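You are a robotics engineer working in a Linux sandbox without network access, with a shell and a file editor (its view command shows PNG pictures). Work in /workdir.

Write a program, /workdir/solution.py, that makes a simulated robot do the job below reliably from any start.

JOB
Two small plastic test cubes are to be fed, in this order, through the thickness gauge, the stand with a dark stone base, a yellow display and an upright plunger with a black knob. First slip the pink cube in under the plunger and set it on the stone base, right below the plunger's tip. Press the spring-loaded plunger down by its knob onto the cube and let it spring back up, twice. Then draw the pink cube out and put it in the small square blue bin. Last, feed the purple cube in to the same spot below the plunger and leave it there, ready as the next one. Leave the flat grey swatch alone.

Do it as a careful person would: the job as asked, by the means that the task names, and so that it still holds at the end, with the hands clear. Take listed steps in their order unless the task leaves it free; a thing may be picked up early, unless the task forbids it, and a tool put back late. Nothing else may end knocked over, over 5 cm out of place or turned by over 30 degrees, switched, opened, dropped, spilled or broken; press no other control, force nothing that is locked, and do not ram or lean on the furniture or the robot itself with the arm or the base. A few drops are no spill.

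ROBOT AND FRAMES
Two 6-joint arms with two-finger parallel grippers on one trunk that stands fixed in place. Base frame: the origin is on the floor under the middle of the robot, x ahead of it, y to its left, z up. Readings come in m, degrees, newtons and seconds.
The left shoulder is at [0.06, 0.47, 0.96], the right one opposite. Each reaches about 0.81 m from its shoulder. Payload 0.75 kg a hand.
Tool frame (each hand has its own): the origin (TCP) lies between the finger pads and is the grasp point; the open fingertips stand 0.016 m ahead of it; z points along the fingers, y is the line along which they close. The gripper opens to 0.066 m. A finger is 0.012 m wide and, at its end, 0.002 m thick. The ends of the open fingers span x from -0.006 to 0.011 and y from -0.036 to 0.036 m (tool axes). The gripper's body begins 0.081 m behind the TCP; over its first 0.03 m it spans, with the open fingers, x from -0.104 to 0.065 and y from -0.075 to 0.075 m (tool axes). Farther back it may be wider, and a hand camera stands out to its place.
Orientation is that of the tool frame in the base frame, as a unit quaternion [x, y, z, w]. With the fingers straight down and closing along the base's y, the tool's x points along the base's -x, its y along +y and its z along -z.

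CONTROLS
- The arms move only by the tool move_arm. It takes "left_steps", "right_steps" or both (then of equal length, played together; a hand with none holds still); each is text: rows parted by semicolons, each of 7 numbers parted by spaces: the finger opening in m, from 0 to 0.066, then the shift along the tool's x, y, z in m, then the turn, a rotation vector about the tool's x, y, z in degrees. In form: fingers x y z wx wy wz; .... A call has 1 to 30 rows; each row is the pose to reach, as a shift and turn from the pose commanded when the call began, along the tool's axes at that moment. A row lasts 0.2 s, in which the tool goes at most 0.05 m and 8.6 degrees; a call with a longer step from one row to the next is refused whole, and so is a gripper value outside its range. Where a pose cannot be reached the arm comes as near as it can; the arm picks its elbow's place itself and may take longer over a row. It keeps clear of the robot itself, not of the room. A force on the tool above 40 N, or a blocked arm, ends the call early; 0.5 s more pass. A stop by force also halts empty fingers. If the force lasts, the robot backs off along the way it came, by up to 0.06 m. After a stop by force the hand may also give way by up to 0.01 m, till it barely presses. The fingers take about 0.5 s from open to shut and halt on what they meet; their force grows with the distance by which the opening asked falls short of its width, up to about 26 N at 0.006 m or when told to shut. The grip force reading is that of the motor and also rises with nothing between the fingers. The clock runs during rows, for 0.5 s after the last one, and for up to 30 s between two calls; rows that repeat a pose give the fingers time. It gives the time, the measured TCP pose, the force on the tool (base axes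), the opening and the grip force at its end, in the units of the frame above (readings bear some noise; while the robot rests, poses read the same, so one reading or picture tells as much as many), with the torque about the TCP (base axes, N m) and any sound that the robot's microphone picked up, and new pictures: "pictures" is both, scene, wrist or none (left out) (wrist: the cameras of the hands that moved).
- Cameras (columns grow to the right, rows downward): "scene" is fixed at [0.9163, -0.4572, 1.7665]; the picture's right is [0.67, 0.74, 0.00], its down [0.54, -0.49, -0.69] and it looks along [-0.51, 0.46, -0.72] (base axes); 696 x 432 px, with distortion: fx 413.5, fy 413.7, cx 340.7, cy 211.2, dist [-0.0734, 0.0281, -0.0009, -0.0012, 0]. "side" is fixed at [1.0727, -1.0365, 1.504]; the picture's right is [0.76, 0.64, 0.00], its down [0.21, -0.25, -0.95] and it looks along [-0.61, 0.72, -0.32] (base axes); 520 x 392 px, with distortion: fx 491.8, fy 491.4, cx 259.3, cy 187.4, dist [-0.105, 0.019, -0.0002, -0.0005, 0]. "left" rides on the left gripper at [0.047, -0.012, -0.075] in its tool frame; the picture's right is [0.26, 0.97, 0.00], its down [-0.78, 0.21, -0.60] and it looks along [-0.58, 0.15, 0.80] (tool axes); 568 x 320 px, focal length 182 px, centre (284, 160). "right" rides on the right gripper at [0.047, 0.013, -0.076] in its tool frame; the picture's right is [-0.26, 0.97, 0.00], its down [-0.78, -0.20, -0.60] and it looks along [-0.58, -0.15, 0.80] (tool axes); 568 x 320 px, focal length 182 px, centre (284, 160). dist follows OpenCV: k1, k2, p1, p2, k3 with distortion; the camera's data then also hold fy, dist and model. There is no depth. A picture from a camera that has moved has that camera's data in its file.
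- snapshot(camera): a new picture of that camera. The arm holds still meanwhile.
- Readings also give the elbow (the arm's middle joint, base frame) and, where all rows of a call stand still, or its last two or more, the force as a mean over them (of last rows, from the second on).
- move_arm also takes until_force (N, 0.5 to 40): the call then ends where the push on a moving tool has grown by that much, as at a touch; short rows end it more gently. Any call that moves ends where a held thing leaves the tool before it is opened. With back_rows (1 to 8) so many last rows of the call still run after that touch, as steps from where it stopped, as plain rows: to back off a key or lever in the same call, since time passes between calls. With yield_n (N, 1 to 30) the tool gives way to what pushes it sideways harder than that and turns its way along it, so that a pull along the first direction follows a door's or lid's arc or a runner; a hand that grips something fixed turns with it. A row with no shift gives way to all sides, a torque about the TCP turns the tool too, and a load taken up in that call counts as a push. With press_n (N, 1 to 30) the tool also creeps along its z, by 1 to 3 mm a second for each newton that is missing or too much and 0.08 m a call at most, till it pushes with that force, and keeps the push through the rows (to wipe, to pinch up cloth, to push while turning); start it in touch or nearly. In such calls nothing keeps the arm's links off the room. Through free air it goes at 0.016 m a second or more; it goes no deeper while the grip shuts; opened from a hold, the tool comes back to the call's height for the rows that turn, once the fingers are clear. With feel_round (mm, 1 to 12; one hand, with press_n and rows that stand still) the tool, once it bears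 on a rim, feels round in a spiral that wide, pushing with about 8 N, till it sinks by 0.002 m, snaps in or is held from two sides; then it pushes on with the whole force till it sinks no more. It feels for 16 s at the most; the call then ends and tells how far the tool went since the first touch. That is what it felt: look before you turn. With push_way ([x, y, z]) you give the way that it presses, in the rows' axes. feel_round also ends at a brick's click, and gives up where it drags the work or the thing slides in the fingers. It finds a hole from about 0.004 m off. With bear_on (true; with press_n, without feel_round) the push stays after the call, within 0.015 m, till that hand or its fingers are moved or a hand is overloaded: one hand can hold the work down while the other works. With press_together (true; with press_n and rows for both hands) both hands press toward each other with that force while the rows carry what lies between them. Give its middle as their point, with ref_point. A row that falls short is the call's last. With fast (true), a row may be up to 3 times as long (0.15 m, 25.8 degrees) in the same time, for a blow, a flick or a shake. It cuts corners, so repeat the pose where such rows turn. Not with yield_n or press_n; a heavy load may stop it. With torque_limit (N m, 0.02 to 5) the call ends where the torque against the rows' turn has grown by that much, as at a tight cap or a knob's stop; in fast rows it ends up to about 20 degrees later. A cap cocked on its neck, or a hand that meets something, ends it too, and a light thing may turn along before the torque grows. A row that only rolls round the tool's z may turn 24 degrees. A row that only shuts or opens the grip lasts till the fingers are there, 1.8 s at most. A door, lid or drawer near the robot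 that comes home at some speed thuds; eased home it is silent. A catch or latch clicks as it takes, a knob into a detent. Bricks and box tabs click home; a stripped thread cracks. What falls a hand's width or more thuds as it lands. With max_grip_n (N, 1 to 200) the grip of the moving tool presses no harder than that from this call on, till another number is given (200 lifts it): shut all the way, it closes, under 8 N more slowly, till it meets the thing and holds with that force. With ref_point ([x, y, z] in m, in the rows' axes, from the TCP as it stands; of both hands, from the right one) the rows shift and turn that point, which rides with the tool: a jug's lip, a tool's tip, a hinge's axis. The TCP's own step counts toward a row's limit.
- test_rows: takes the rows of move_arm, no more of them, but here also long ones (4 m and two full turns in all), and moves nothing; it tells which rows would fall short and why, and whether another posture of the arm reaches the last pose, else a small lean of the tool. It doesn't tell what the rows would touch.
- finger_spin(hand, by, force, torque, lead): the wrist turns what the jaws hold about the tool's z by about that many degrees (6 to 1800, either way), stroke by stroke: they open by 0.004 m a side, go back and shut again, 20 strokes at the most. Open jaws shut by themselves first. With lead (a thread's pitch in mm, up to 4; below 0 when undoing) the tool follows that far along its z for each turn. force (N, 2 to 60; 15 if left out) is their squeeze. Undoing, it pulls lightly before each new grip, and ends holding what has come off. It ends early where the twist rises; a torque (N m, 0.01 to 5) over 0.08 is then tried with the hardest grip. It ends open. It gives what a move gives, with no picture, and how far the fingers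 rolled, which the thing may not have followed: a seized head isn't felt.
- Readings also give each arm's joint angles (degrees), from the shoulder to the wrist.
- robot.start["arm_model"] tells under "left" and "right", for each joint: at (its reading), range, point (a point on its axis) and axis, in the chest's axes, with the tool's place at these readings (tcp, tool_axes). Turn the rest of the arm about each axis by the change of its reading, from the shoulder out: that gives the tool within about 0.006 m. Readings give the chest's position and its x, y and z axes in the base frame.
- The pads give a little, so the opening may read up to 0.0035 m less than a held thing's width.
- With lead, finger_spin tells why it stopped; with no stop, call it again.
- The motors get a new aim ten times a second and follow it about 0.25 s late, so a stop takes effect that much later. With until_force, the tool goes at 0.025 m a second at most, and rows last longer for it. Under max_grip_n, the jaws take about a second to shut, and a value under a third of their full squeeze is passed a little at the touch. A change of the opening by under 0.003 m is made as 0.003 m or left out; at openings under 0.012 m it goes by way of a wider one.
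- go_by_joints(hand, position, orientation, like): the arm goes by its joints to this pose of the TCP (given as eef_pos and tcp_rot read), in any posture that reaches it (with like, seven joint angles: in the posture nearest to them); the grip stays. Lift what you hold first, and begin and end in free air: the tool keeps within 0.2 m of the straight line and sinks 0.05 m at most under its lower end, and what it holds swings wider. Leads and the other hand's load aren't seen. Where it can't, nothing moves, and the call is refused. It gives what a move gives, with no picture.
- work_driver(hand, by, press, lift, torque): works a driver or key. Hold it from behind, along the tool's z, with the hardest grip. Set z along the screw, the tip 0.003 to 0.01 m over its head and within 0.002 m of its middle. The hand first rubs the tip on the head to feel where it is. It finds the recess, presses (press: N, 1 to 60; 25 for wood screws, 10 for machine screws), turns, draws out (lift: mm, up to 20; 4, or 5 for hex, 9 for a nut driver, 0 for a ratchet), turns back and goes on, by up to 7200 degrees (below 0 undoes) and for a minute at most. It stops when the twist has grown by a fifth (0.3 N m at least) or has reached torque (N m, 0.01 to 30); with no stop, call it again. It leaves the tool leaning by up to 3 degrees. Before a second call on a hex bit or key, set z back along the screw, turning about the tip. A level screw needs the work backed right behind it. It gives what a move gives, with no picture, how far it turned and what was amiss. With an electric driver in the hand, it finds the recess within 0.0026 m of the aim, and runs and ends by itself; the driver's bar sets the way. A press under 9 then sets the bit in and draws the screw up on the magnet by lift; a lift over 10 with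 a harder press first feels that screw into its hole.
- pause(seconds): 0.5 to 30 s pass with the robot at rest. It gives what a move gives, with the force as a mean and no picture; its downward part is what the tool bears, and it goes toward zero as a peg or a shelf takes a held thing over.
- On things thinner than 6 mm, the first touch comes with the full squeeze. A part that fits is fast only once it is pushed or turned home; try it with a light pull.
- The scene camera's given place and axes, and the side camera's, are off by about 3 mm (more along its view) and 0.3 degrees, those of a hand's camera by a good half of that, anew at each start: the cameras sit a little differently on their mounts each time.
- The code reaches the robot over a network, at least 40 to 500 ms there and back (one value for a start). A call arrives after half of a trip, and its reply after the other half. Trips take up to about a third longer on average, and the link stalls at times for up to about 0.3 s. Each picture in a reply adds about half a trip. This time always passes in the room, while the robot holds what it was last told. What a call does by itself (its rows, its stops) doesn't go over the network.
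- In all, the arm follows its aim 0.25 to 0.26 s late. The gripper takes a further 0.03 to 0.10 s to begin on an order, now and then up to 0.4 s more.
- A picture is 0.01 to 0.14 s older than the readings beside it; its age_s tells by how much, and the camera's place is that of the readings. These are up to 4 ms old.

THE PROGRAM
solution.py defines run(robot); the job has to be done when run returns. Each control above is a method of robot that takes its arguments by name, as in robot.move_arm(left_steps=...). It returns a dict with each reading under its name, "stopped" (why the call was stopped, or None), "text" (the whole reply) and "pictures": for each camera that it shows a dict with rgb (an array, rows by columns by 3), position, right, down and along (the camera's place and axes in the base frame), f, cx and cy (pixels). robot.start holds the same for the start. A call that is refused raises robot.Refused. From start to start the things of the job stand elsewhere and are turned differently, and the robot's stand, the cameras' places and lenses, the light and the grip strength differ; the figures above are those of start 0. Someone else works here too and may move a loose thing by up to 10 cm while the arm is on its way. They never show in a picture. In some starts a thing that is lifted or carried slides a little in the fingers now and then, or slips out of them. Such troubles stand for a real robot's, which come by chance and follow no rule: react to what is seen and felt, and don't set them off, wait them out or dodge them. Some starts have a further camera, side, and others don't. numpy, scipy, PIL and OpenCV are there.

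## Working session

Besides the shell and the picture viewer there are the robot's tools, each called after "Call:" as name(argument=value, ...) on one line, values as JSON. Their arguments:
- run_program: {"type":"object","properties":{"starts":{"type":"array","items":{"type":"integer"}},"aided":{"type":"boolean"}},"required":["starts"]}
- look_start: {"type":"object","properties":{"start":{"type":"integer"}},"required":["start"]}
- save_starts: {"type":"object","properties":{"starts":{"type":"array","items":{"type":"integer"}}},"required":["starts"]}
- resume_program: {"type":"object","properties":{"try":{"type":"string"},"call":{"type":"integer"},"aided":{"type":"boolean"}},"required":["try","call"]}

Start 0 reads:
time: 0.0
left_eef_pos: [0.3004, 0.4696, 1.1583]
left_tcp_rot: [-0.001, 1.0, 0.001, -0.004]
left_wrist_force: [0.4, -0.8, 0.2]
left_torque: [0.02, -0.01, 0.04]
left_gripper_width: 0.066
left_finger_force: 0.0
left_joint angles: [0.1, -19.3, 0.0, 90.8, -0.1, 108.9, 0.1]
left_elbow: [0.0168, 0.4699, 1.263]
right_eef_pos: [0.3004, -0.4702, 1.1586]
right_tcp_rot: [0.003, 1.0, 0.001, -0.003]
right_wrist_force: [-0.5, 0.4, -0.7]
right_torque: [0.01, -0.04, 0.02]
right_gripper_width: 0.066
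right_finger_force: 0.0
right_joint angles: [-0.1, -19.3, 0.0, 90.7, 0.1, 108.9, 0.2]
right_elbow: [0.017, -0.4701, 1.2629]
chest position: [-0.0, -0.0001, 0.9599]
chest axes: [[1.0, 0.0, 0.0], [0.0, 1.0, 0.0], [0.0, 0.0, 1.0]]
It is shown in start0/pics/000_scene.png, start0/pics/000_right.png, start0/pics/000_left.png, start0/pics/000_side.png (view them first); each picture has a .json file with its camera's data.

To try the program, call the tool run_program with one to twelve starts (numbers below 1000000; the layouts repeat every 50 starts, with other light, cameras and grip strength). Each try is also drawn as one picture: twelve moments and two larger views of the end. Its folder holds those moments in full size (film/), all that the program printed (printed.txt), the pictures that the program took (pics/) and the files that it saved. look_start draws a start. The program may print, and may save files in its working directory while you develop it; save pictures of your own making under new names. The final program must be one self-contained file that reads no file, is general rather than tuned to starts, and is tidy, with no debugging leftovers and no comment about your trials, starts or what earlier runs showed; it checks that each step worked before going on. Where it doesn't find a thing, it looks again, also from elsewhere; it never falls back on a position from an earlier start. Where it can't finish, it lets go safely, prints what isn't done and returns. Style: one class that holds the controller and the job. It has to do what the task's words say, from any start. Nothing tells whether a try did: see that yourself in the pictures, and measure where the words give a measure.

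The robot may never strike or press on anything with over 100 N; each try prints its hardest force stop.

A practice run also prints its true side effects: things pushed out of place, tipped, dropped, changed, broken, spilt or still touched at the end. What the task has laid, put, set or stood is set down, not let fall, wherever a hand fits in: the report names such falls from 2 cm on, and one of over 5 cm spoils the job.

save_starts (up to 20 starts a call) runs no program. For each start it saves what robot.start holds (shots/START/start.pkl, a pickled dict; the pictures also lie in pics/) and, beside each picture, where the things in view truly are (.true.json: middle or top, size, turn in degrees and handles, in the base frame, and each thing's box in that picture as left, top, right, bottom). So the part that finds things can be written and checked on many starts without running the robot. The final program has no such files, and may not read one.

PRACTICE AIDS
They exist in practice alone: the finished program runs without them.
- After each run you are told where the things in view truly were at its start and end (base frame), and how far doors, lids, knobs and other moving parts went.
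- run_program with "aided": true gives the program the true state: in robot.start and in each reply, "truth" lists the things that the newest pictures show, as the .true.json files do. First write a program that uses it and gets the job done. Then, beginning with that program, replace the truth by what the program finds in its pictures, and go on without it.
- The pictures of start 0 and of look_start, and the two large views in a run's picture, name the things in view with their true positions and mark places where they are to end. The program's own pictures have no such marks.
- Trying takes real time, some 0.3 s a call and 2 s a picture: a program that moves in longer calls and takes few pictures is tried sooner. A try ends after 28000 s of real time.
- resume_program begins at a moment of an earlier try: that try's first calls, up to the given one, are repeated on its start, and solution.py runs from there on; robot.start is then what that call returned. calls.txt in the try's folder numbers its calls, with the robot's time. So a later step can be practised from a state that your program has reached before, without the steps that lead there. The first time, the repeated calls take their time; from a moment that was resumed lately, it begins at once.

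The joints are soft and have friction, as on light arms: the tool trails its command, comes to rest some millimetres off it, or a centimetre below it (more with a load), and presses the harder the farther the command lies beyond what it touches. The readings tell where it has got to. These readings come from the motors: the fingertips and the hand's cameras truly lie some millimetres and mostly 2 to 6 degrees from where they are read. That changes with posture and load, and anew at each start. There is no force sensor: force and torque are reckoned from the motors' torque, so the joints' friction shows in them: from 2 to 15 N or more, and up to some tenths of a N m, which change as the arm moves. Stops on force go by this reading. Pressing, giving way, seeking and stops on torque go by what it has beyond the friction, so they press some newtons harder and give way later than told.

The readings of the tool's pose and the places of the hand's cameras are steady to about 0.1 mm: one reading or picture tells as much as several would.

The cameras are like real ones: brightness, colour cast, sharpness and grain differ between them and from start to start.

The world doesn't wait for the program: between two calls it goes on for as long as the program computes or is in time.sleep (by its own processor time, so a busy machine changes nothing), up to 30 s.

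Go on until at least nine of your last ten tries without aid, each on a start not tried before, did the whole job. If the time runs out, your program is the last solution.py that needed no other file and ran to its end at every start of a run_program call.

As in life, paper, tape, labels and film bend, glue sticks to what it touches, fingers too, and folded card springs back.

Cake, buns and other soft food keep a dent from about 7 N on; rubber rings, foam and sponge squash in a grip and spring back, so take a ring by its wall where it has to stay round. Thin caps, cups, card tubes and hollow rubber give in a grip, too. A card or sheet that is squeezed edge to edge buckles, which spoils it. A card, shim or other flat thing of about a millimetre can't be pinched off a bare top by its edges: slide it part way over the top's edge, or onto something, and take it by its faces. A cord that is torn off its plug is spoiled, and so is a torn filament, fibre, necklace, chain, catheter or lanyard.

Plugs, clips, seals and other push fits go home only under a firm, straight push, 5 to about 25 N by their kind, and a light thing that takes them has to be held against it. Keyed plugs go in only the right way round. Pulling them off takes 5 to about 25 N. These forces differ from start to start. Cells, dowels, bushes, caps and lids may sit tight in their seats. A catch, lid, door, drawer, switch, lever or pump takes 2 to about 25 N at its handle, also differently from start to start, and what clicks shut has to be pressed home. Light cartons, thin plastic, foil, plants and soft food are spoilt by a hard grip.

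```bash
cd /workdir; ls -laR . | head -50; for f in start0/pics/*.json; do echo $f; cat $f; echo; done; nproc; free -g; python3 -c "import cv2, numpy, scipy; print(cv2.__version__, numpy.__version__, scipy.__version__)"
```

```text
.:
total 16
drwxr-xr-x  4 agent agent 4096 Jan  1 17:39 .
drwxr-xr-x 22 root  root  4096 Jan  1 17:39 ..
drwxr-xr-x  2 agent agent 4096 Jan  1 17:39 pics
drwxr-xr-x  3 agent agent 4096 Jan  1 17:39 start0

./pics:
total 8
drwxr-xr-x 2 agent agent 4096 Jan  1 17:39 .
drwxr-xr-x 4 agent agent 4096 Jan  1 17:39 ..

./start0:
total 12
drwxr-xr-x 3 agent agent 4096 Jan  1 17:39 .
drwxr-xr-x 4 agent agent 4096 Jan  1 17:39 ..
drwxr-xr-x 2 agent agent 4096 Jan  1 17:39 pics

./start0/pics:
total 1328
drwxr-xr-x 2 agent agent   4096 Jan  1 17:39 .
drwxr-xr-x 3 agent agent   4096 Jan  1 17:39 ..
-rw-r--r-- 1 agent agent    197 Jan  1  1970 000_left.json
-rw-r--r-- 1 agent agent 290281 Jan  1  1970 000_left.png
-rw-r--r-- 1 agent agent    199 Jan  1  1970 000_right.json
-rw-r--r-- 1 agent agent 270276 Jan  1  1970 000_right.png
-rw-r--r-- 1 agent agent    277 Jan  1  1970 000_scene.json
-rw-r--r-- 1 agent agent 485940 Jan  1  1970 000_scene.png
-rw-r--r-- 1 agent agent    273 Jan  1  1970 000_side.json
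-rw-r--r-- 1 agent agent 284375 Jan  1  1970 000_side.png
start0/pics/000_left.json
{"position": [0.2534, 0.4569, 1.2329], "right": [-0.2558, 0.9667, 0.0045], "down": [0.7795, 0.2035, 0.5924], "along": [0.5717, 0.1551, -0.8057], "f": 181.5, "cx": 284.0, "cy": 160.0, "age_s": 0.11}
start0/pics/000_right.json
{"position": [0.2531, -0.4576, 1.2342], "right": [0.2624, 0.965, 0.0016], "down": [0.7777, -0.2124, 0.5916], "along": [0.5712, -0.1541, -0.8062], "f": 181.5, "cx": 284.0, "cy": 160.0, "age_s": 0.109}
start0/pics/000_scene.json
{"position": [0.9163, -0.4572, 1.7665], "right": [0.6727, 0.7399, 0.0], "down": [0.5365, -0.4877, -0.6887], "along": [-0.5096, 0.4633, -0.725], "f": 413.5, "cx": 340.7, "cy": 211.2, "fy": 413.7, "dist": [-0.0734, 0.0281, -0.0009, -0.0012, 0], "model": "radial", "age_s": 0.107}
start0/pics/000_side.json
{"position": [1.0727, -1.0365, 1.504], "right": [0.7647, 0.6443, 0.0], "down": [0.2076, -0.2464, -0.9467], "along": [-0.61, 0.7239, -0.3222], "f": 491.8, "cx": 259.3, "cy": 187.4, "fy": 491.4, "dist": [-0.105, 0.019, -0.0002, -0.0005, 0], "model": "radial", "age_s": 0.094}
2
               total        used        free      shared  buff/cache   available
Mem:               3           0           3           0           0           3
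Swap:              0           0           0
4.12.0 2.3.5 1.16.1
```

View /workdir/start0/pics/000_scene.png

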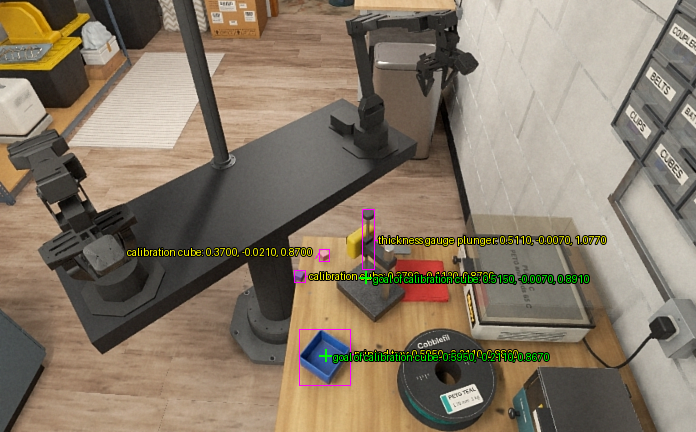

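View /workdir/start0/pics/000_right.png

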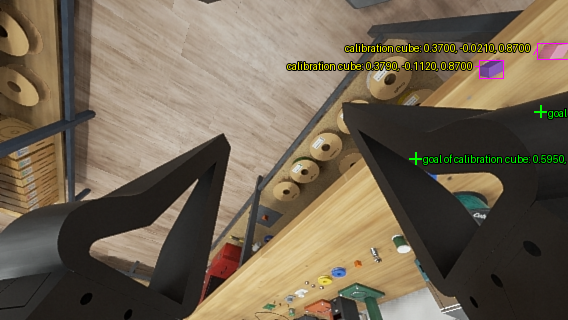

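View /workdir/start0/pics/000_left.png

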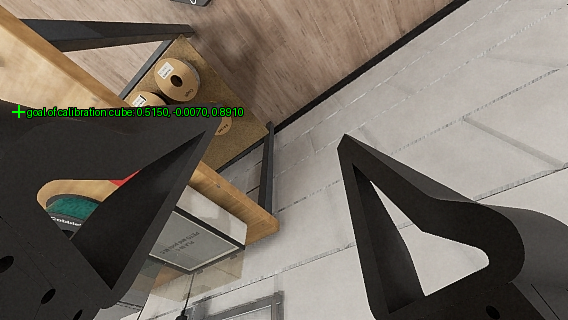

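View /workdir/start0/pics/000_side.png

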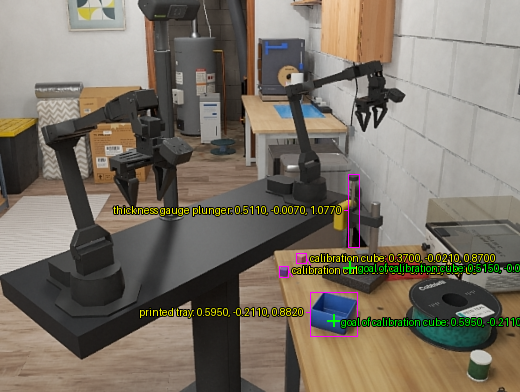

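Call:
save_starts(starts=[0,1,2,3,4,5,6,7,8,9,10,11,12,13,14,15,16,17,18,19])

```text
shots/0: start.pkl, pics/000_scene.true.json, pics/000_right.true.json, pics/000_left.true.json, pics/000_side.true.json
shots/1: start.pkl, pics/000_scene.true.json, pics/000_right.true.json, pics/000_left.true.json, pics/000_side.true.json
shots/2: start.pkl, pics/000_scene.true.json, pics/000_right.true.json, pics/000_left.true.json, pics/000_side.true.json
shots/3: start.pkl, pics/000_scene.true.json, pics/000_right.true.json, pics/000_left.true.json, pics/000_side.true.json
shots/4: start.pkl, pics/000_scene.true.json, pics/000_right.true.json, pics/000_left.true.json, pics/000_side.true.json
shots/5: start.pkl, pics/000_scene.true.json, pics/000_right.true.json, pics/000_left.true.json, pics/000_side.true.json
shots/6: start.pkl, pics/000_scene.true.json, pics/000_right.true.json, pics/000_left.true.json, pics/000_side.true.json
shots/7: start.pkl, pics/000_scene.true.json, pics/000_right.true.json, pics/000_left.true.json, pics/000_side.true.json
shots/8: start.pkl, pics/000_scene.true.json, pics/000_right.true.json, pics/000_left.true.json, pics/000_side.true.json
shots/9: start.pkl, pics/000_scene.true.json, pics/000_right.true.json, pics/000_left.true.json, pics/000_side.true.json
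shots/10: start.pkl, pics/000_scene.true.json, pics/000_right.true.json, pics/000_left.true.json, pics/000_side.true.json
shots/11: start.pkl, pics/000_scene.true.json, pics/000_right.true.json, pics/000_left.true.json, pics/000_side.true.json
shots/12: start.pkl, pics/000_scene.true.json, pics/000_right.true.json, pics/000_left.true.json, pics/000_side.true.json
shots/13: start.pkl, pics/000_scene.true.json, pics/000_right.true.json, pics/000_left.true.json, pics/000_side.true.json
shots/14: start.pkl, pics/000_scene.true.json, pics/000_right.true.json, pics/000_left.true.json, pics/000_side.true.json
shots/15: start.pkl, pics/000_scene.true.json, pics/000_right.true.json, pics/000_left.true.json, pics/000_side.true.json
shots/16: start.pkl, pics/000_scene.true.json, pics/000_right.true.json, pics/000_left.true.json, pics/000_side.true.json
shots/17: start.pkl, pics/000_scene.true.json, pics/000_right.true.json, pics/000_left.true.json, pics/000_side.true.json
shots/18: start.pkl, pics/000_scene.true.json, pics/000_right.true.json, pics/000_left.true.json, pics/000_side.true.json
shots/19: start.pkl, pics/000_scene.true.json, pics/000_right.true.json, pics/000_left.true.json, pics/000_side.true.json
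```

Call:
save_starts(starts=[20,21,22,23,24,25,26,27,28,29,30,31,32,33,34,35,36,37,38,39])

```text
shots/20: start.pkl, pics/000_scene.true.json, pics/000_right.true.json, pics/000_left.true.json, pics/000_side.true.json
shots/21: start.pkl, pics/000_scene.true.json, pics/000_right.true.json, pics/000_left.true.json, pics/000_side.true.json
shots/22: start.pkl, pics/000_scene.true.json, pics/000_right.true.json, pics/000_left.true.json, pics/000_side.true.json
shots/23: start.pkl, pics/000_scene.true.json, pics/000_right.true.json, pics/000_left.true.json, pics/000_side.true.json
shots/24: start.pkl, pics/000_scene.true.json, pics/000_right.true.json, pics/000_left.true.json, pics/000_side.true.json
shots/25: start.pkl, pics/000_scene.true.json, pics/000_right.true.json, pics/000_left.true.json, pics/000_side.true.json
shots/26: start.pkl, pics/000_scene.true.json, pics/000_right.true.json, pics/000_left.true.json, pics/000_side.true.json
shots/27: start.pkl, pics/000_scene.true.json, pics/000_right.true.json, pics/000_left.true.json, pics/000_side.true.json
shots/28: start.pkl, pics/000_scene.true.json, pics/000_right.true.json, pics/000_left.true.json, pics/000_side.true.json
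shots/29: start.pkl, pics/000_scene.true.json, pics/000_right.true.json, pics/000_left.true.json, pics/000_side.true.json
shots/30: start.pkl, pics/000_scene.true.json, pics/000_right.true.json, pics/000_left.true.json, pics/000_side.true.json
shots/31: start.pkl, pics/000_scene.true.json, pics/000_right.true.json, pics/000_left.true.json, pics/000_side.true.json
shots/32: start.pkl, pics/000_scene.true.json, pics/000_right.true.json, pics/000_left.true.json, pics/000_side.true.json
shots/33: start.pkl, pics/000_scene.true.json, pics/000_right.true.json, pics/000_left.true.json, pics/000_side.true.json
shots/34: start.pkl, pics/000_scene.true.json, pics/000_right.true.json, pics/000_left.true.json, pics/000_side.true.json
shots/35: start.pkl, pics/000_scene.true.json, pics/000_right.true.json, pics/000_left.true.json, pics/000_side.true.json
shots/36: start.pkl, pics/000_scene.true.json, pics/000_right.true.json, pics/000_left.true.json, pics/000_side.true.json
shots/37: start.pkl, pics/000_scene.true.json, pics/000_right.true.json, pics/000_left.true.json, pics/000_side.true.json
shots/38: start.pkl, pics/000_scene.true.json, pics/000_right.true.json, pics/000_left.true.json, pics/000_side.true.json
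shots/39: start.pkl, pics/000_scene.true.json, pics/000_right.true.json, pics/000_left.true.json, pics/000_side.true.json
```

```bash
cd /workdir; ls -R shots/0; cat shots/0/pics/000_scene.true.json; echo; python3 -c "
import pickle
s=pickle.load(open('shots/0/start.pkl','rb'))
for k,v in s.items():
    if k=='pictures':
        for c,p in v.items():
            print(c,{a:(b.shape if a=='rgb' else b) for a,b in p.items()})
    else: print(k,repr(v))
"
```

```text
shots/0:
pics
start.pkl

shots/0/pics:
000_left.json
000_left.png
000_left.true.json
000_right.json
000_right.png
000_right.true.json
000_scene.json
000_scene.png
000_scene.true.json
000_side.json
000_side.png
000_side.true.json
{"time_s": 0.0, "things": [{"name": "calibration cube", "centre": [0.37, -0.021, 0.87], "size": [0.02, 0.02, 0.02], "yaw": -5.0, "tilt": 0, "foot_top_z": [0.86, 0.88], "box": [319, 249, 329, 261]}, {"name": "thickness gauge anvil", "top": [0.515, -0.007, 0.891], "size": [0.06, 0.06], "yaw": -90.0}, {"name": "thickness gauge plunger", "centre": [0.511, -0.007, 1.077], "handles": [[0.509, -0.007, 1.138]], "moves": "slides", "axis": [0.02, 0.0, -1.0], "now": -0.0, "shut_open": [0.0, 0.055], "box": [362, 209, 374, 269]}, {"name": "printed tray", "centre": [0.595, -0.211, 0.882], "size": [0.082, 0.082, 0.045], "yaw": 13.0, "tilt": 0, "foot_top_z": [0.86, 0.905], "box": [299, 329, 350, 385]}, {"name": "calibration cube", "centre": [0.379, -0.112, 0.87], "size": [0.02, 0.02, 0.02], "yaw": -157.0, "tilt": 0, "foot_top_z": [0.86, 0.88], "box": [294, 270, 305, 282]}]}
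stopped None
text 'time: 0.0\nleft_eef_pos: [0.3004, 0.4696, 1.1583]\nleft_tcp_rot: [-0.001, 1.0, 0.001, -0.004]\nleft_wrist_force: [0.4, -0.8, 0.2]\nleft_torque: [0.02, -0.01, 0.04]\nleft_gripper_width: 0.066\nleft_finger_force: 0.0\nleft_joint angles: [0.1, -19.3, 0.0, 90.8, -0.1, 108.9, 0.1]\nleft_elbow: [0.0168, 0.4699, 1.263]\nright_eef_pos: [0.3004, -0.4702, 1.1586]\nright_tcp_rot: [0.003, 1.0, 0.001, -0.003]\nright_wrist_force: [-0.5, 0.4, -0.7]\nright_torque: [0.01, -0.04, 0.02]\nright_gripper_width: 0.066\nright_finger_force: 0.0\nright_joint angles: [-0.1, -19.3, 0.0, 90.7, 0.1, 108.9, 0.2]\nright_elbow: [0.017, -0.4701, 1.2629]\nchest position: [-0.0, -0.0001, 0.9599]\nchest axes: [[1.0, 0.0, 0.0], [0.0, 1.0, 0.0], [0.0, 0.0, 1.0]]'
time 0.0
left_eef_pos [0.3004, 0.4696, 1.1583]
left_tcp_rot [-0.001, 1.0, 0.001, -0.004]
left_wrist_force [0.4, -0.8, 0.2]
left_torque [0.02, -0.01, 0.04]
left_gripper_width 0.066
left_finger_force 0.0
left_joint angles [0.1, -19.3, 0.0, 90.8, -0.1, 108.9, 0.1]
left_elbow [0.0168, 0.4699, 1.263]
right_eef_pos [0.3004, -0.4702, 1.1586]
right_tcp_rot [0.003, 1.0, 0.001, -0.003]
right_wrist_force [-0.5, 0.4, -0.7]
right_torque [0.01, -0.04, 0.02]
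right_gripper_width 0.066
right_finger_force 0.0
right_joint angles [-0.1, -19.3, 0.0, 90.7, 0.1, 108.9, 0.2]
right_elbow [0.017, -0.4701, 1.2629]
chest position [-0.0, -0.0001, 0.9599]
chest axes [[1.0, 0.0, 0.0], [0.0, 1.0, 0.0], [0.0, 0.0, 1.0]]
scene {'position': array([ 0.9163, -0.4572,  1.7665]), 'right': array([0.6727, 0.7399, 0.    ]), 'down': array([ 0.5365, -0.4877, -0.6887]), 'along': array([-0.5096,  0.4633, -0.725 ]), 'f': 413.5, 'cx': 340.7, 'cy': 211.2, 'fy': 413.7, 'dist': array([-0.0734,  0.0281, -0.0009, -0.0012,  0.    ]), 'model': 'radial', 'age_s': 0.107, 'rgb': (432, 696, 3)}
right {'position': array([ 0.2531, -0.4576,  1.2342]), 'right': array([0.2624, 0.965 , 0.0016]), 'down': array([ 0.7777, -0.2124,  0.5916]), 'along': array([ 0.5712, -0.1541, -0.8062]), 'f': 181.5, 'cx': 284.0, 'cy': 160.0, 'age_s': 0.109, 'rgb': (320, 568, 3)}
left {'position': array([0.2534, 0.4569, 1.2329]), 'right': array([-0.2558,  0.9667,  0.0045]), 'down': array([0.7795, 0.2035, 0.5924]), 'along': array([ 0.5717,  0.1551, -0.8057]), 'f': 181.5, 'cx': 284.0, 'cy': 160.0, 'age_s': 0.11, 'rgb': (320, 568, 3)}
side {'position': array([ 1.0727, -1.0365,  1.504 ]), 'right': array([0.7647, 0.6443, 0.    ]), 'down': array([ 0.2076, -0.2464, -0.9467]), 'along': array([-0.61  ,  0.7239, -0.3222]), 'f': 491.8, 'cx': 259.3, 'cy': 187.4, 'fy': 491.4, 'dist': array([-0.105 ,  0.019 , -0.0002, -0.0005,  0.    ]), 'model': 'radial', 'age_s': 0.094, 'rgb': (392, 520, 3)}
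arm_model {'left': {'at': [0.09, -19.27, 0.0, 90.79, -0.09, 108.89, 0.09], 'range': [[-175.0, 175.0], [-104.0, 70.0], [0.0, 0.0], [2.0, 178.0], [-175.0, 175.0], [-105.0, 126.0], [-175.0, 175.0]], 'point': [[0.06, 0.47, -0.0481], [0.06, 0.47, 0.0], [0.06, 0.47, 0.0], [0.0172, 0.4701, 0.3028], [0.2069, 0.4698, 0.3662], [0.3017, 0.4696, 0.3979], [0.301, 0.4698, 0.2932]], 'axis': [[0.0, 0.0, -1.0], [0.0015, 1.0, 0.0], [0.0, 0.0, 0.0], [0.0015, 1.0, 0.0], [-0.9484, 0.0014, -0.3169], [0.001, 1.0, 0.0015], [0.0071, -0.0015, 1.0]], 'slides': [False, False, False, False, False, False, False], 'tcp': [0.3004, 0.4699, 0.1982], 'tool_axes': [[-1.0, -0.0014, 0.0063], [-0.0014, 1.0, 0.0015], [-0.0063, 0.0015, -1.0]]}, 'right': {'at': [-0.1, -19.26, 0.0, 90.7, 0.09, 108.94, 0.16], 'range': [[-175.0, 175.0], [-104.0, 70.0], [0.0, 0.0], [2.0, 178.0], [-175.0, 175.0], [-105.0, 126.0], [-175.0, 175.0]], 'point': [[0.06, -0.47, -0.048], [0.06, -0.47, 0.0], [0.06, -0.47, 0.0], [0.0172, -0.4699, 0.3029], [0.2068, -0.4703, 0.3665], [0.3016, -0.4704, 0.3984], [0.3009, -0.4703, 0.2936]], 'axis': [[0.0, 0.0, 1.0], [0.0018, 1.0, 0.0], [0.0, 0.0, 0.0], [0.0018, 1.0, 0.0], [0.948, -0.0017, 0.3184], [0.0013, 1.0, 0.0014], [-0.0066, 0.0014, -1.0]], 'slides': [False, False, False, False, False, False, False], 'tcp': [0.3004, -0.4702, 0.1986], 'tool_axes': [[-1.0, 0.005, 0.0058], [0.005, 1.0, 0.0014], [-0.0058, 0.0014, -1.0]]}}
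```

Call:
save_starts(starts=[40,41,42,43,44,45,46,47,48,49,50,51,52,53,54,55,56,57,58,59])

```text
shots/40: start.pkl, pics/000_scene.true.json, pics/000_right.true.json, pics/000_left.true.json, pics/000_side.true.json
shots/41: start.pkl, pics/000_scene.true.json, pics/000_right.true.json, pics/000_left.true.json, pics/000_side.true.json
shots/42: start.pkl, pics/000_scene.true.json, pics/000_right.true.json, pics/000_left.true.json, pics/000_side.true.json
shots/43: start.pkl, pics/000_scene.true.json, pics/000_right.true.json, pics/000_left.true.json, pics/000_side.true.json
shots/44: start.pkl, pics/000_scene.true.json, pics/000_right.true.json, pics/000_left.true.json, pics/000_side.true.json
shots/45: start.pkl, pics/000_scene.true.json, pics/000_right.true.json, pics/000_left.true.json, pics/000_side.true.json
shots/46: start.pkl, pics/000_scene.true.json, pics/000_right.true.json, pics/000_left.true.json, pics/000_side.true.json
shots/47: start.pkl, pics/000_scene.true.json, pics/000_right.true.json, pics/000_left.true.json, pics/000_side.true.json
shots/48: start.pkl, pics/000_scene.true.json, pics/000_right.true.json, pics/000_left.true.json, pics/000_side.true.json
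shots/49: start.pkl, pics/000_scene.true.json, pics/000_right.true.json, pics/000_left.true.json, pics/000_side.true.json
shots/50: start.pkl, pics/000_scene.true.json, pics/000_right.true.json, pics/000_left.true.json, pics/000_side.true.json
shots/51: start.pkl, pics/000_scene.true.json, pics/000_right.true.json, pics/000_left.true.json, pics/000_side.true.json
shots/52: start.pkl, pics/000_scene.true.json, pics/000_right.true.json, pics/000_left.true.json, pics/000_side.true.json
shots/53: start.pkl, pics/000_scene.true.json, pics/000_right.true.json, pics/000_left.true.json, pics/000_side.true.json
shots/54: start.pkl, pics/000_scene.true.json, pics/000_right.true.json, pics/000_left.true.json, pics/000_side.true.json
shots/55: start.pkl, pics/000_scene.true.json, pics/000_right.true.json, pics/000_left.true.json, pics/000_side.true.json
shots/56: start.pkl, pics/000_scene.true.json, pics/000_right.true.json, pics/000_left.true.json, pics/000_side.true.json
shots/57: start.pkl, pics/000_scene.true.json, pics/000_right.true.json, pics/000_left.true.json, pics/000_side.true.json
shots/58: start.pkl, pics/000_scene.true.json, pics/000_right.true.json, pics/000_left.true.json, pics/000_side.true.json
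shots/59: start.pkl, pics/000_scene.true.json, pics/000_right.true.json, pics/000_left.true.json, pics/000_side.true.json
```

```bash
cd /workdir; cat > summ.py <<'E'
import json,pickle,sys,os
for s in range(60):
    if not os.path.exists(f'shots/{s}'): continue
    t=json.load(open(f'shots/{s}/pics/000_scene.true.json'))['things']
    st=pickle.load(open(f'shots/{s}/start.pkl','rb'))
    o=f'{s:2d} '
    for th in t:
        n=th['name']
        if 'cube' in n: o+=f"C{th['centre']} {th['yaw']:.0f} s{th['size'][0]} "
        elif 'anvil' in n: o+=f"A{th['top']} {th['yaw']:.0f} "
        elif 'plunger' in n: o+=f"P{th['handles'][0]} {th['shut_open'][1]} "
        elif 'tray' in n: o+=f"T{th['centre']} {th['yaw']:.0f} "
        else: o+=n+' '
    print(o, 'side' in st['pictures'], st['chest position'][2], st['pictures']['scene']['position'])
E
python3 summ.py
```

```text
 0 C[0.37, -0.021, 0.87] -5 s0.02 A[0.515, -0.007, 0.891] -90 P[0.509, -0.007, 1.138] 0.055 T[0.595, -0.211, 0.882] 13 C[0.379, -0.112, 0.87] -157 s0.02  True 0.9599 [ 0.9163 -0.4572  1.7665]
 1 C[0.362, -0.109, 0.87] 11 s0.02 A[0.469, 0.059, 0.891] -45 P[0.465, 0.055, 1.138] 0.055 T[0.65, 0.023, 0.882] 173 C[0.392, -0.048, 0.87] -113 s0.02 cable clip filament dryer lid cable clip cable clip hardware cabinet clips drawer C[0.531, 0.535, 1.349] 3 s0.02 filament dryer dryer heat dial hardware cabinet belts drawer C[0.563, 0.537, 1.349] -6 s0.02 filament dryer start button  True 0.96 [ 0.7485 -0.7153  1.6422]
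 2 C[0.349, 0.023, 0.87] 25 s0.02 A[0.469, 0.059, 0.891] -45 P[0.465, 0.055, 1.138] 0.055 T[0.57, -0.065, 0.882] 90 C[0.381, -0.079, 0.87] -150 s0.02 cable clip filament dryer lid cable clip cable clip hardware cabinet clips drawer C[0.531, 0.535, 1.349] 3 s0.02 filament dryer hardware cabinet belts drawer dryer heat dial C[0.563, 0.537, 1.349] -6 s0.02 filament dryer start button  True 0.9601 [ 0.7412 -0.624   1.7114]
 3 C[0.351, -0.021, 0.87] -34 s0.02 A[0.515, -0.007, 0.891] -90 P[0.509, -0.007, 1.138] 0.055 T[0.6, -0.182, 0.882] 99 C[0.373, -0.054, 0.87] -107 s0.02  True 0.9599 [ 0.5172 -0.7684  1.6994]Traceback (most recent call last):
  File "/workdir/summ.py", line 9, in <module>
    if 'cube' in n: o+=f"C{th['centre']} {th['yaw']:.0f} s{th['size'][0]} "
                                          ~~^^^^^^^
KeyError: 'yaw'
```

```bash
cd /workdir; cat > summ.py <<'E'
import json,pickle,sys,os
for s in range(60):
    if not os.path.exists(f'shots/{s}'): continue
    t=json.load(open(f'shots/{s}/pics/000_scene.true.json'))['things']
    st=pickle.load(open(f'shots/{s}/start.pkl','rb'))
    o=f'{s:2d} '
    f=lambda v:','.join(f'{x*1000:.0f}' for x in v)
    for th in t:
        n=th['name']
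        if 'calibration cube' in n and th['centre'][2]<1.0: o+=f"C{f(th['centre'])}/{th.get('yaw',0):.0f} "
        elif 'anvil' in n: o+=f"A{f(th['top'])}/{th['yaw']:.0f} "
        elif 'plunger' in n: o+=f"P{f(th['handles'][0])} "
        elif 'tray' in n: o+=f"T{f(th['centre'])}/{th['yaw']:.0f} "
    print(o, 'S' if 'side' in st['pictures'] else '-', f(st['pictures']['scene']['position']))
E
python3 summ.py; cat shots/1/pics/000_scene.true.json
```

```text
 0 C370,-21,870/-5 A515,-7,891/-90 P509,-7,1138 T595,-211,882/13 C379,-112,870/-157  S 916,-457,1766
 1 C362,-109,870/11 A469,59,891/-45 P465,55,1138 T650,23,882/173 C392,-48,870/-113  S 748,-715,1642
 2 C349,23,870/25 A469,59,891/-45 P465,55,1138 T570,-65,882/90 C381,-79,870/-150  S 741,-624,1711
 3 C351,-21,870/-34 A515,-7,891/-90 P509,-7,1138 T600,-182,882/99 C373,-54,870/-107  S 517,-768,1699
 4 C387,9,870/-21 A469,109,891/-45 P465,105,1138 T644,64,882/148 C455,-41,870/-9  S 346,-609,1859
 5 C368,-61,870/-101 A469,59,891/-45 P465,55,1138 T645,17,882/-66 C454,-93,870/54  S 366,-644,1823
 6 C366,13,870/-124 A515,-7,891/-90 P509,-7,1138 T604,-215,882/-19 C371,-49,870/66  S 198,563,1886
 7 C431,193,870/-145 A515,134,891/-90 P509,134,1138 T595,-34,882/-35 C396,85,870/141  S -181,396,1830
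 8 C415,30,870/47 A515,-7,891/-90 P509,-7,1138 T629,-186,882/83 C396,-37,870/-94  S 440,-311,2058
 9 C408,52,870/11 A515,-7,891/-90 P509,-7,1138 T566,-212,882/129 C327,-57,870/-133  S 169,103,2072
10 C361,-36,870/-28 A469,109,891/-45 P465,105,1138 T594,-39,882/-88 C401,3,870/116  S 1116,-78,1704
11 C339,-11,870/142 A515,-7,891/-90 P509,-7,1138 T618,-240,882/-79 C372,-65,870/40  S 187,676,1778
12 C369,-108,870/-11 A469,59,891/-45 P465,55,1138 T663,-51,882/115 C407,-100,870/24  S 336,-703,1761
13 C415,67,870/-70 A515,-7,891/-90 P509,-7,1138 T625,-188,882/159 C395,16,870/172  S 423,-1018,1996
14 C367,71,870/-162 A515,64,891/-90 P509,63,1138 T610,-101,882/-70 C427,7,870/70  S 806,-427,1808
15 C348,-21,870/-110 A469,59,891/-45 P465,55,1138 T530,-82,882/-113 C435,-84,870/-110  S 511,-649,1786
16 C397,56,870/-21 A515,-7,891/-90 P509,-7,1138 T612,-197,882/-131 C424,-52,870/-132  S -53,490,1855
17 C415,-91,870/62 A469,59,891/-45 P465,55,1138 T646,-25,882/-85 C448,-40,870/-127  S 639,-782,1622
18 C346,43,870/-135 A469,59,891/-45 P465,55,1138 T617,-77,882/3 C394,-50,870/170  S 1310,-547,1836
19 C371,28,870/-31 A515,-7,891/-90 P509,-7,1138 T569,-245,882/23 C345,-68,870/-25  S 124,546,1883
20 C377,-30,870/93 A515,-7,891/-90 P509,-7,1138 T605,-219,882/-4 C387,-110,870/-140  S 284,-696,1841
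21 C370,-8,870/71 A515,-7,891/-90 P509,-7,1138 T599,-175,882/18 C380,-92,870/-173  S -177,-524,1773
22 C394,-59,870/-62 A519,109,891/-45 P515,105,1138 T646,-30,882/11 C452,-16,870/-1  S 385,269,2049
23 C346,-10,870/158 A515,-7,891/-90 P509,-7,1138 T614,-235,882/-157 C332,-52,870/82  S 874,-600,1720
24 C416,64,870/19 A515,-7,891/-90 P509,-7,1138 T577,-206,882/-15 C395,-105,870/-98  S 732,-733,1620
25 C419,-83,870/138 A519,9,891/-45 P515,5,1138 T620,-115,882/90 C445,-135,870/-69  S 922,-610,1650
26 C384,-72,870/68 A469,59,891/-45 P465,55,1138 T667,-66,882/126 C442,-68,870/-159  S 635,-682,1763
27 C361,16,870/58 A515,-7,891/-90 P509,-7,1138 T603,-189,882/103 C337,-40,870/-20  S 258,-692,1821
28 C341,24,870/124 A469,109,891/-45 P465,105,1138 T663,41,882/-110 C428,8,870/140  S 310,-735,1721
29 C376,-40,870/174 A469,59,891/-45 P465,55,1138 T643,-57,882/129 C442,-40,870/-11  S 612,-516,1903
30 C377,32,870/-41 A515,-7,891/-90 P509,-7,1138 T566,-249,882/27 C355,-62,870/-21  S 104,604,1827
31 C353,-82,870/174 A469,59,891/-45 P465,55,1138 T680,-77,882/80 C432,-51,870/-39  S 329,-575,1885
32 C348,45,870/-106 A469,59,891/-45 P465,55,1138 T672,-49,882/-53 C398,-80,870/-131  S -42,-618,1684
33 C393,33,870/-120 A515,-7,891/-90 P509,-7,1138 T611,-185,882/-78 C345,-52,870/-162  S 760,-562,1805
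34 C320,37,870/-112 A515,64,891/-90 P509,63,1138 T604,-180,882/-112 C375,-6,870/-44  S 443,557,1888
35 C389,-62,870/29 A469,59,891/-45 P465,55,1138 T651,-64,882/65 C430,-88,870/152  S 1110,-296,1715
36 C397,106,870/-48 A515,64,891/-90 P509,63,1138 T565,-172,882/128 C341,4,870/-167  S 199,-37,2075
37 C387,-24,870/150 A469,109,891/-45 P465,105,1138 T521,-35,882/-91 C451,-26,870/169  S 1050,-102,1744
38 C378,37,870/175 A515,-7,891/-90 P509,-7,1138 T629,-177,882/19 C362,-52,870/-71  S -205,-604,1687
39 C412,6,870/-152 A519,59,891/-45 P515,55,1138 T686,-81,882/83 C479,-46,870/-64  S 1004,-276,1862
40 C411,28,870/-29 A515,-7,891/-90 P509,-7,1138 T614,-235,882/100 C368,-49,870/121  S 214,-664,1875
41 C362,-18,870/-164 A515,-7,891/-90 P509,-7,1138 T605,-175,882/-155 C395,-101,870/114  S 737,-1064,1797
42 C385,30,870/-84 A515,-7,891/-90 P509,-7,1138 T592,-245,882/5 C392,-33,870/-36  S 165,-616,1896
43 C413,45,870/62 A515,-7,891/-90 P509,-7,1138 T636,-202,882/153 C373,-55,870/67  S -102,661,2171
44 C353,35,870/-33 A469,59,891/-45 P465,55,1138 T639,-82,882/102 C427,-104,870/160  S 372,-639,1826
45 C372,-1,870/41 A515,-7,891/-90 P509,-7,1138 T568,-213,882/-136 C406,-93,870/21  S -169,636,1622
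46 C400,33,870/164 A515,-7,891/-90 P509,-7,1138 T586,-250,882/-105 C378,-31,870/-22  S -132,-571,1796
47 C343,120,870/-114 A469,159,891/-45 P465,155,1138 T662,133,882/87 C380,-9,870/-174  S 394,-651,1820
48 C336,-6,870/133 A515,-7,891/-90 P509,-7,1138 T622,-171,882/-148 C371,-104,870/-140  S -188,-574,1724
49 C375,13,870/73 A515,-7,891/-90 P509,-7,1138 T613,-244,882/142 C362,-69,870/-146  S -158,606,1670
50 C370,-21,870/-5 A515,-7,891/-90 P509,-7,1138 T595,-211,882/13 C379,-112,870/-157  S 66,-516,1927
51 C362,-109,870/11 A469,59,891/-45 P465,55,1138 T650,23,882/173 C392,-48,870/-113  S 1199,-209,1593
52 C349,23,870/25 A469,59,891/-45 P465,55,1138 T570,-65,882/90 C381,-79,870/-150  S 878,-151,1899
53 C351,-21,870/-34 A515,-7,891/-90 P509,-7,1138 T600,-182,882/99 C373,-54,870/-107  S 81,550,1861
54 C387,9,870/-21 A469,109,891/-45 P465,105,1138 T644,64,882/148 C455,-41,870/-9  S 637,-739,1683
55 C368,-61,870/-101 A469,59,891/-45 P465,55,1138 T645,17,882/-66 C454,-93,870/54  S 676,-751,1631
56 C366,13,870/-124 A515,-7,891/-90 P509,-7,1138 T604,-215,882/-19 C371,-49,870/66  S -40,452,1886
57 C431,193,870/-145 A515,134,891/-90 P509,134,1138 T595,-34,882/-35 C396,85,870/141  S 651,595,1761
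58 C415,30,870/47 A515,-7,891/-90 P509,-7,1138 T629,-186,882/83 C396,-37,870/-94  S 495,-294,2055
59 C408,52,870/11 A515,-7,891/-90 P509,-7,1138 T566,-212,882/129 C327,-57,870/-133  S -263,-606,1597
{"time_s": 0.0, "things": [{"name": "calibration cube", "centre": [0.362, -0.109, 0.87], "size": [0.02, 0.02, 0.02], "yaw": 11.0, "tilt": 0, "foot_top_z": [0.86, 0.88], "box": [331, 331, 344, 346]}, {"name": "thickness gauge anvil", "top": [0.469, 0.059, 0.891], "size": [0.06, 0.06], "yaw": -45.0}, {"name": "thickness gauge plunger", "centre": [0.466, 0.056, 1.077], "handles": [[0.465, 0.055, 1.138]], "moves": "slides", "axis": [0.02, 0.02, -1.0], "now": -0.0, "shut_open": [0.0, 0.055], "box": [420, 204, 436, 285]}, {"name": "printed tray", "centre": [0.65, 0.023, 0.882], "size": [0.082, 0.082, 0.045], "yaw": 173.0, "tilt": 0, "foot_top_z": [0.86, 0.905], "box": [465, 321, 522, 378]}, {"name": "calibration cube", "centre": [0.392, -0.048, 0.87], "size": [0.02, 0.02, 0.02], "yaw": -113.0, "tilt": 0, "foot_top_z": [0.86, 0.88], "box": [359, 318, 371, 334]}, {"name": "cable clip", "centre": [0.423, 0.541, 1.346], "size": [0.032, 0.024, 0.014], "yaw": 8.0, "tilt": 0, "foot_top_z": [1.339, 1.353], "box": [492, 40, 507, 49]}, {"name": "filament dryer lid", "centre": [0.48, 0.438, 1.008], "handles": [[0.48, 0.296, 0.982]], "moves": "turns", "axis": [-1.0, 0.0, 0.0], "pivot": [0.48, 0.573, 0.956], "now": -0.0, "shut_open": [0.0, 100.0], "box": [420, 150, 550, 242]}, {"name": "cable clip", "centre": [0.425, 0.585, 1.346], "size": [0.032, 0.024, 0.014], "yaw": 9.0, "tilt": 0, "foot_top_z": [1.339, 1.353], "box": [498, 38, 512, 45]}, {"name": "cable clip", "centre": [0.471, 0.542, 1.346], "size": [0.032, 0.024, 0.014], "yaw": -18.0, "tilt": 0, "foot_top_z": [1.339, 1.353], "box": [510,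 42, 528, 52]}, {"name": "hardware cabinet clips drawer", "centre": [0.45, 0.588, 1.353], "handles": [[0.45, 0.494, 1.349]], "moves": "slides", "axis": [0.0, -1.0, 0.0], "now": 0.0, "shut_open": [0.0, 0.129], "box": [485, 23, 533, 56]}, {"name": "calibration cube", "centre": [0.531, 0.535, 1.349], "size": [0.02, 0.02, 0.02], "yaw": 3.0, "tilt": 0, "foot_top_z": [1.339, 1.359], "box": [537, 44, 549, 55]}, {"name": "filament dryer", "centre": [0.48, 0.44, 0.907], "size": [0.26, 0.26, 0.094], "yaw": 0.0, "tilt": 0, "foot_top_z": [0.86, 0.954], "box": [419, 173, 544, 269]}, {"name": "dryer heat dial", "centre": [0.398, 0.296, 0.9], "handles": [[0.398, 0.293, 0.9]], "moves": "turns", "axis": [0.0, 1.0, 0.0], "pivot": [0.398, 0.31, 0.9], "now": 0.0, "shut_open": [0.0, 120.0], "box": [428, 233, 437, 241]}, {"name": "hardware cabinet belts drawer", "centre": [0.45, 0.588, 1.425], "handles": [[0.45, 0.494, 1.421]], "moves": "slides", "axis": [0.0, -1.0, 0.0], "now": 0.0, "shut_open": [0.0, 0.129], "box": [489, -8, 540, 25]}, {"name": "calibration cube", "centre": [0.563, 0.537, 1.349], "size": [0.02, 0.02, 0.02], "yaw": -6.0, "tilt": 0, "foot_top_z": [1.339, 1.359], "box": [551, 46, 563, 57]}, {"name": "filament dryer start button", "centre": [0.468, 0.304, 0.905], "handles": [[0.468, 0.3, 0.905]], "moves": "slides", "axis": [0.0, 1.0, 0.0], "now": -0.0, "shut_open": [0.0, 0.005]}]}
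```

```bash
cd /workdir; mkdir -p w; cat > mont.py <<'E'
import cv2,sys,numpy as np
def mont(files,out,cols,scale=1.0,labels=None):
    ims=[cv2.imread(f) if isinstance(f,str) else f for f in files]
    ims=[cv2.resize(i,None,fx=scale,fy=scale,interpolation=cv2.INTER_AREA if scale<1 else cv2.INTER_CUBIC) for i in ims]
    h=max(i.shape[0] for i in ims);w=max(i.shape[1] for i in ims)
    rows=(len(ims)+cols-1)//cols
    M=np.zeros((rows*h,cols*w,3),np.uint8)
    for k,i in enumerate(ims):
        r,c=divmod(k,cols);M[r*h:r*h+i.shape[0],c*w:c*w+i.shape[1]]=i
        if labels: cv2.putText(M,str(labels[k]),(c*w+4,r*h+16),0,0.55,(0,255,255),2)
    cv2.imwrite(out,M)
if __name__=='__main__':
    mont(sys.argv[4:],sys.argv[1],int(sys.argv[2]),float(sys.argv[3]),[f.split('/')[-1][:-4] for f in sys.argv[4:]])
E
python3 -c "
from mont import mont
mont([f'shots/{s}/pics/000_scene.png' for s in range(1,10)],'w/m.png',3,1.0,list(range(1,10)))
"
```

```text
(no output)
```

View /workdir/w/m.png

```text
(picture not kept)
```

```bash
cd /workdir; cat > cam.py <<'E'
import numpy as np, cv2, pickle, json
def proj(p,X):
    X=np.atleast_2d(np.asarray(X,float))-np.asarray(p['position'])
    z=X@np.asarray(p['along']); x=X@np.asarray(p['right'])/z; y=X@np.asarray(p['down'])/z
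    d=p.get('dist')
    if d is not None:
        k1,k2,p1,p2,k3=d; r2=x*x+y*y; k=1+k1*r2+k2*r2**2+k3*r2**3
        x,y=x*k+2*p1*x*y+p2*(r2+2*x*x), y*k+p1*(r2+2*y*y)+2*p2*x*y
    return np.stack([p['f']*x+p['cx'],p.get('fy',p['f'])*y+p['cy']],1)
def load(s):
    st=pickle.load(open(f'shots/{s}/start.pkl','rb'))
    T={}
    for c in st['pictures']:
        for th in json.load(open(f'shots/{s}/pics/000_{c}.true.json'))['things']:
            T.setdefault((th['name'],tuple(th.get('centre',th.get('top',[0])))),th)
    return st,list(T.values())
E
python3 -c "
from cam import *
from mont import mont
ims=[];L=[]
for s,c in [(0,'scene'),(0,'side'),(1,'scene'),(1,'side'),(4,'scene'),(4,'side'),(7,'scene'),(7,'side'),(21,'scene'),(21,'side'),(32,'scene'),(45,'side')]:
    st,T=load(s); p=st['pictures'][c]
    A=[t for t in T if 'anvil' in t['name']][0]['top']
    u,v=proj(p,[A[0],A[1],0.99])[0].astype(int)
    im=cv2.copyMakeBorder(p['rgb'][:,:,::-1],100,100,100,100,0)[v+100-75:v+100+75,u+100-55:u+100+55]
    ims.append(im);L.append(f'{s}{c}')
mont(ims,'w/m.png',6,3.0,L)
"
```

```text
(no output)
```

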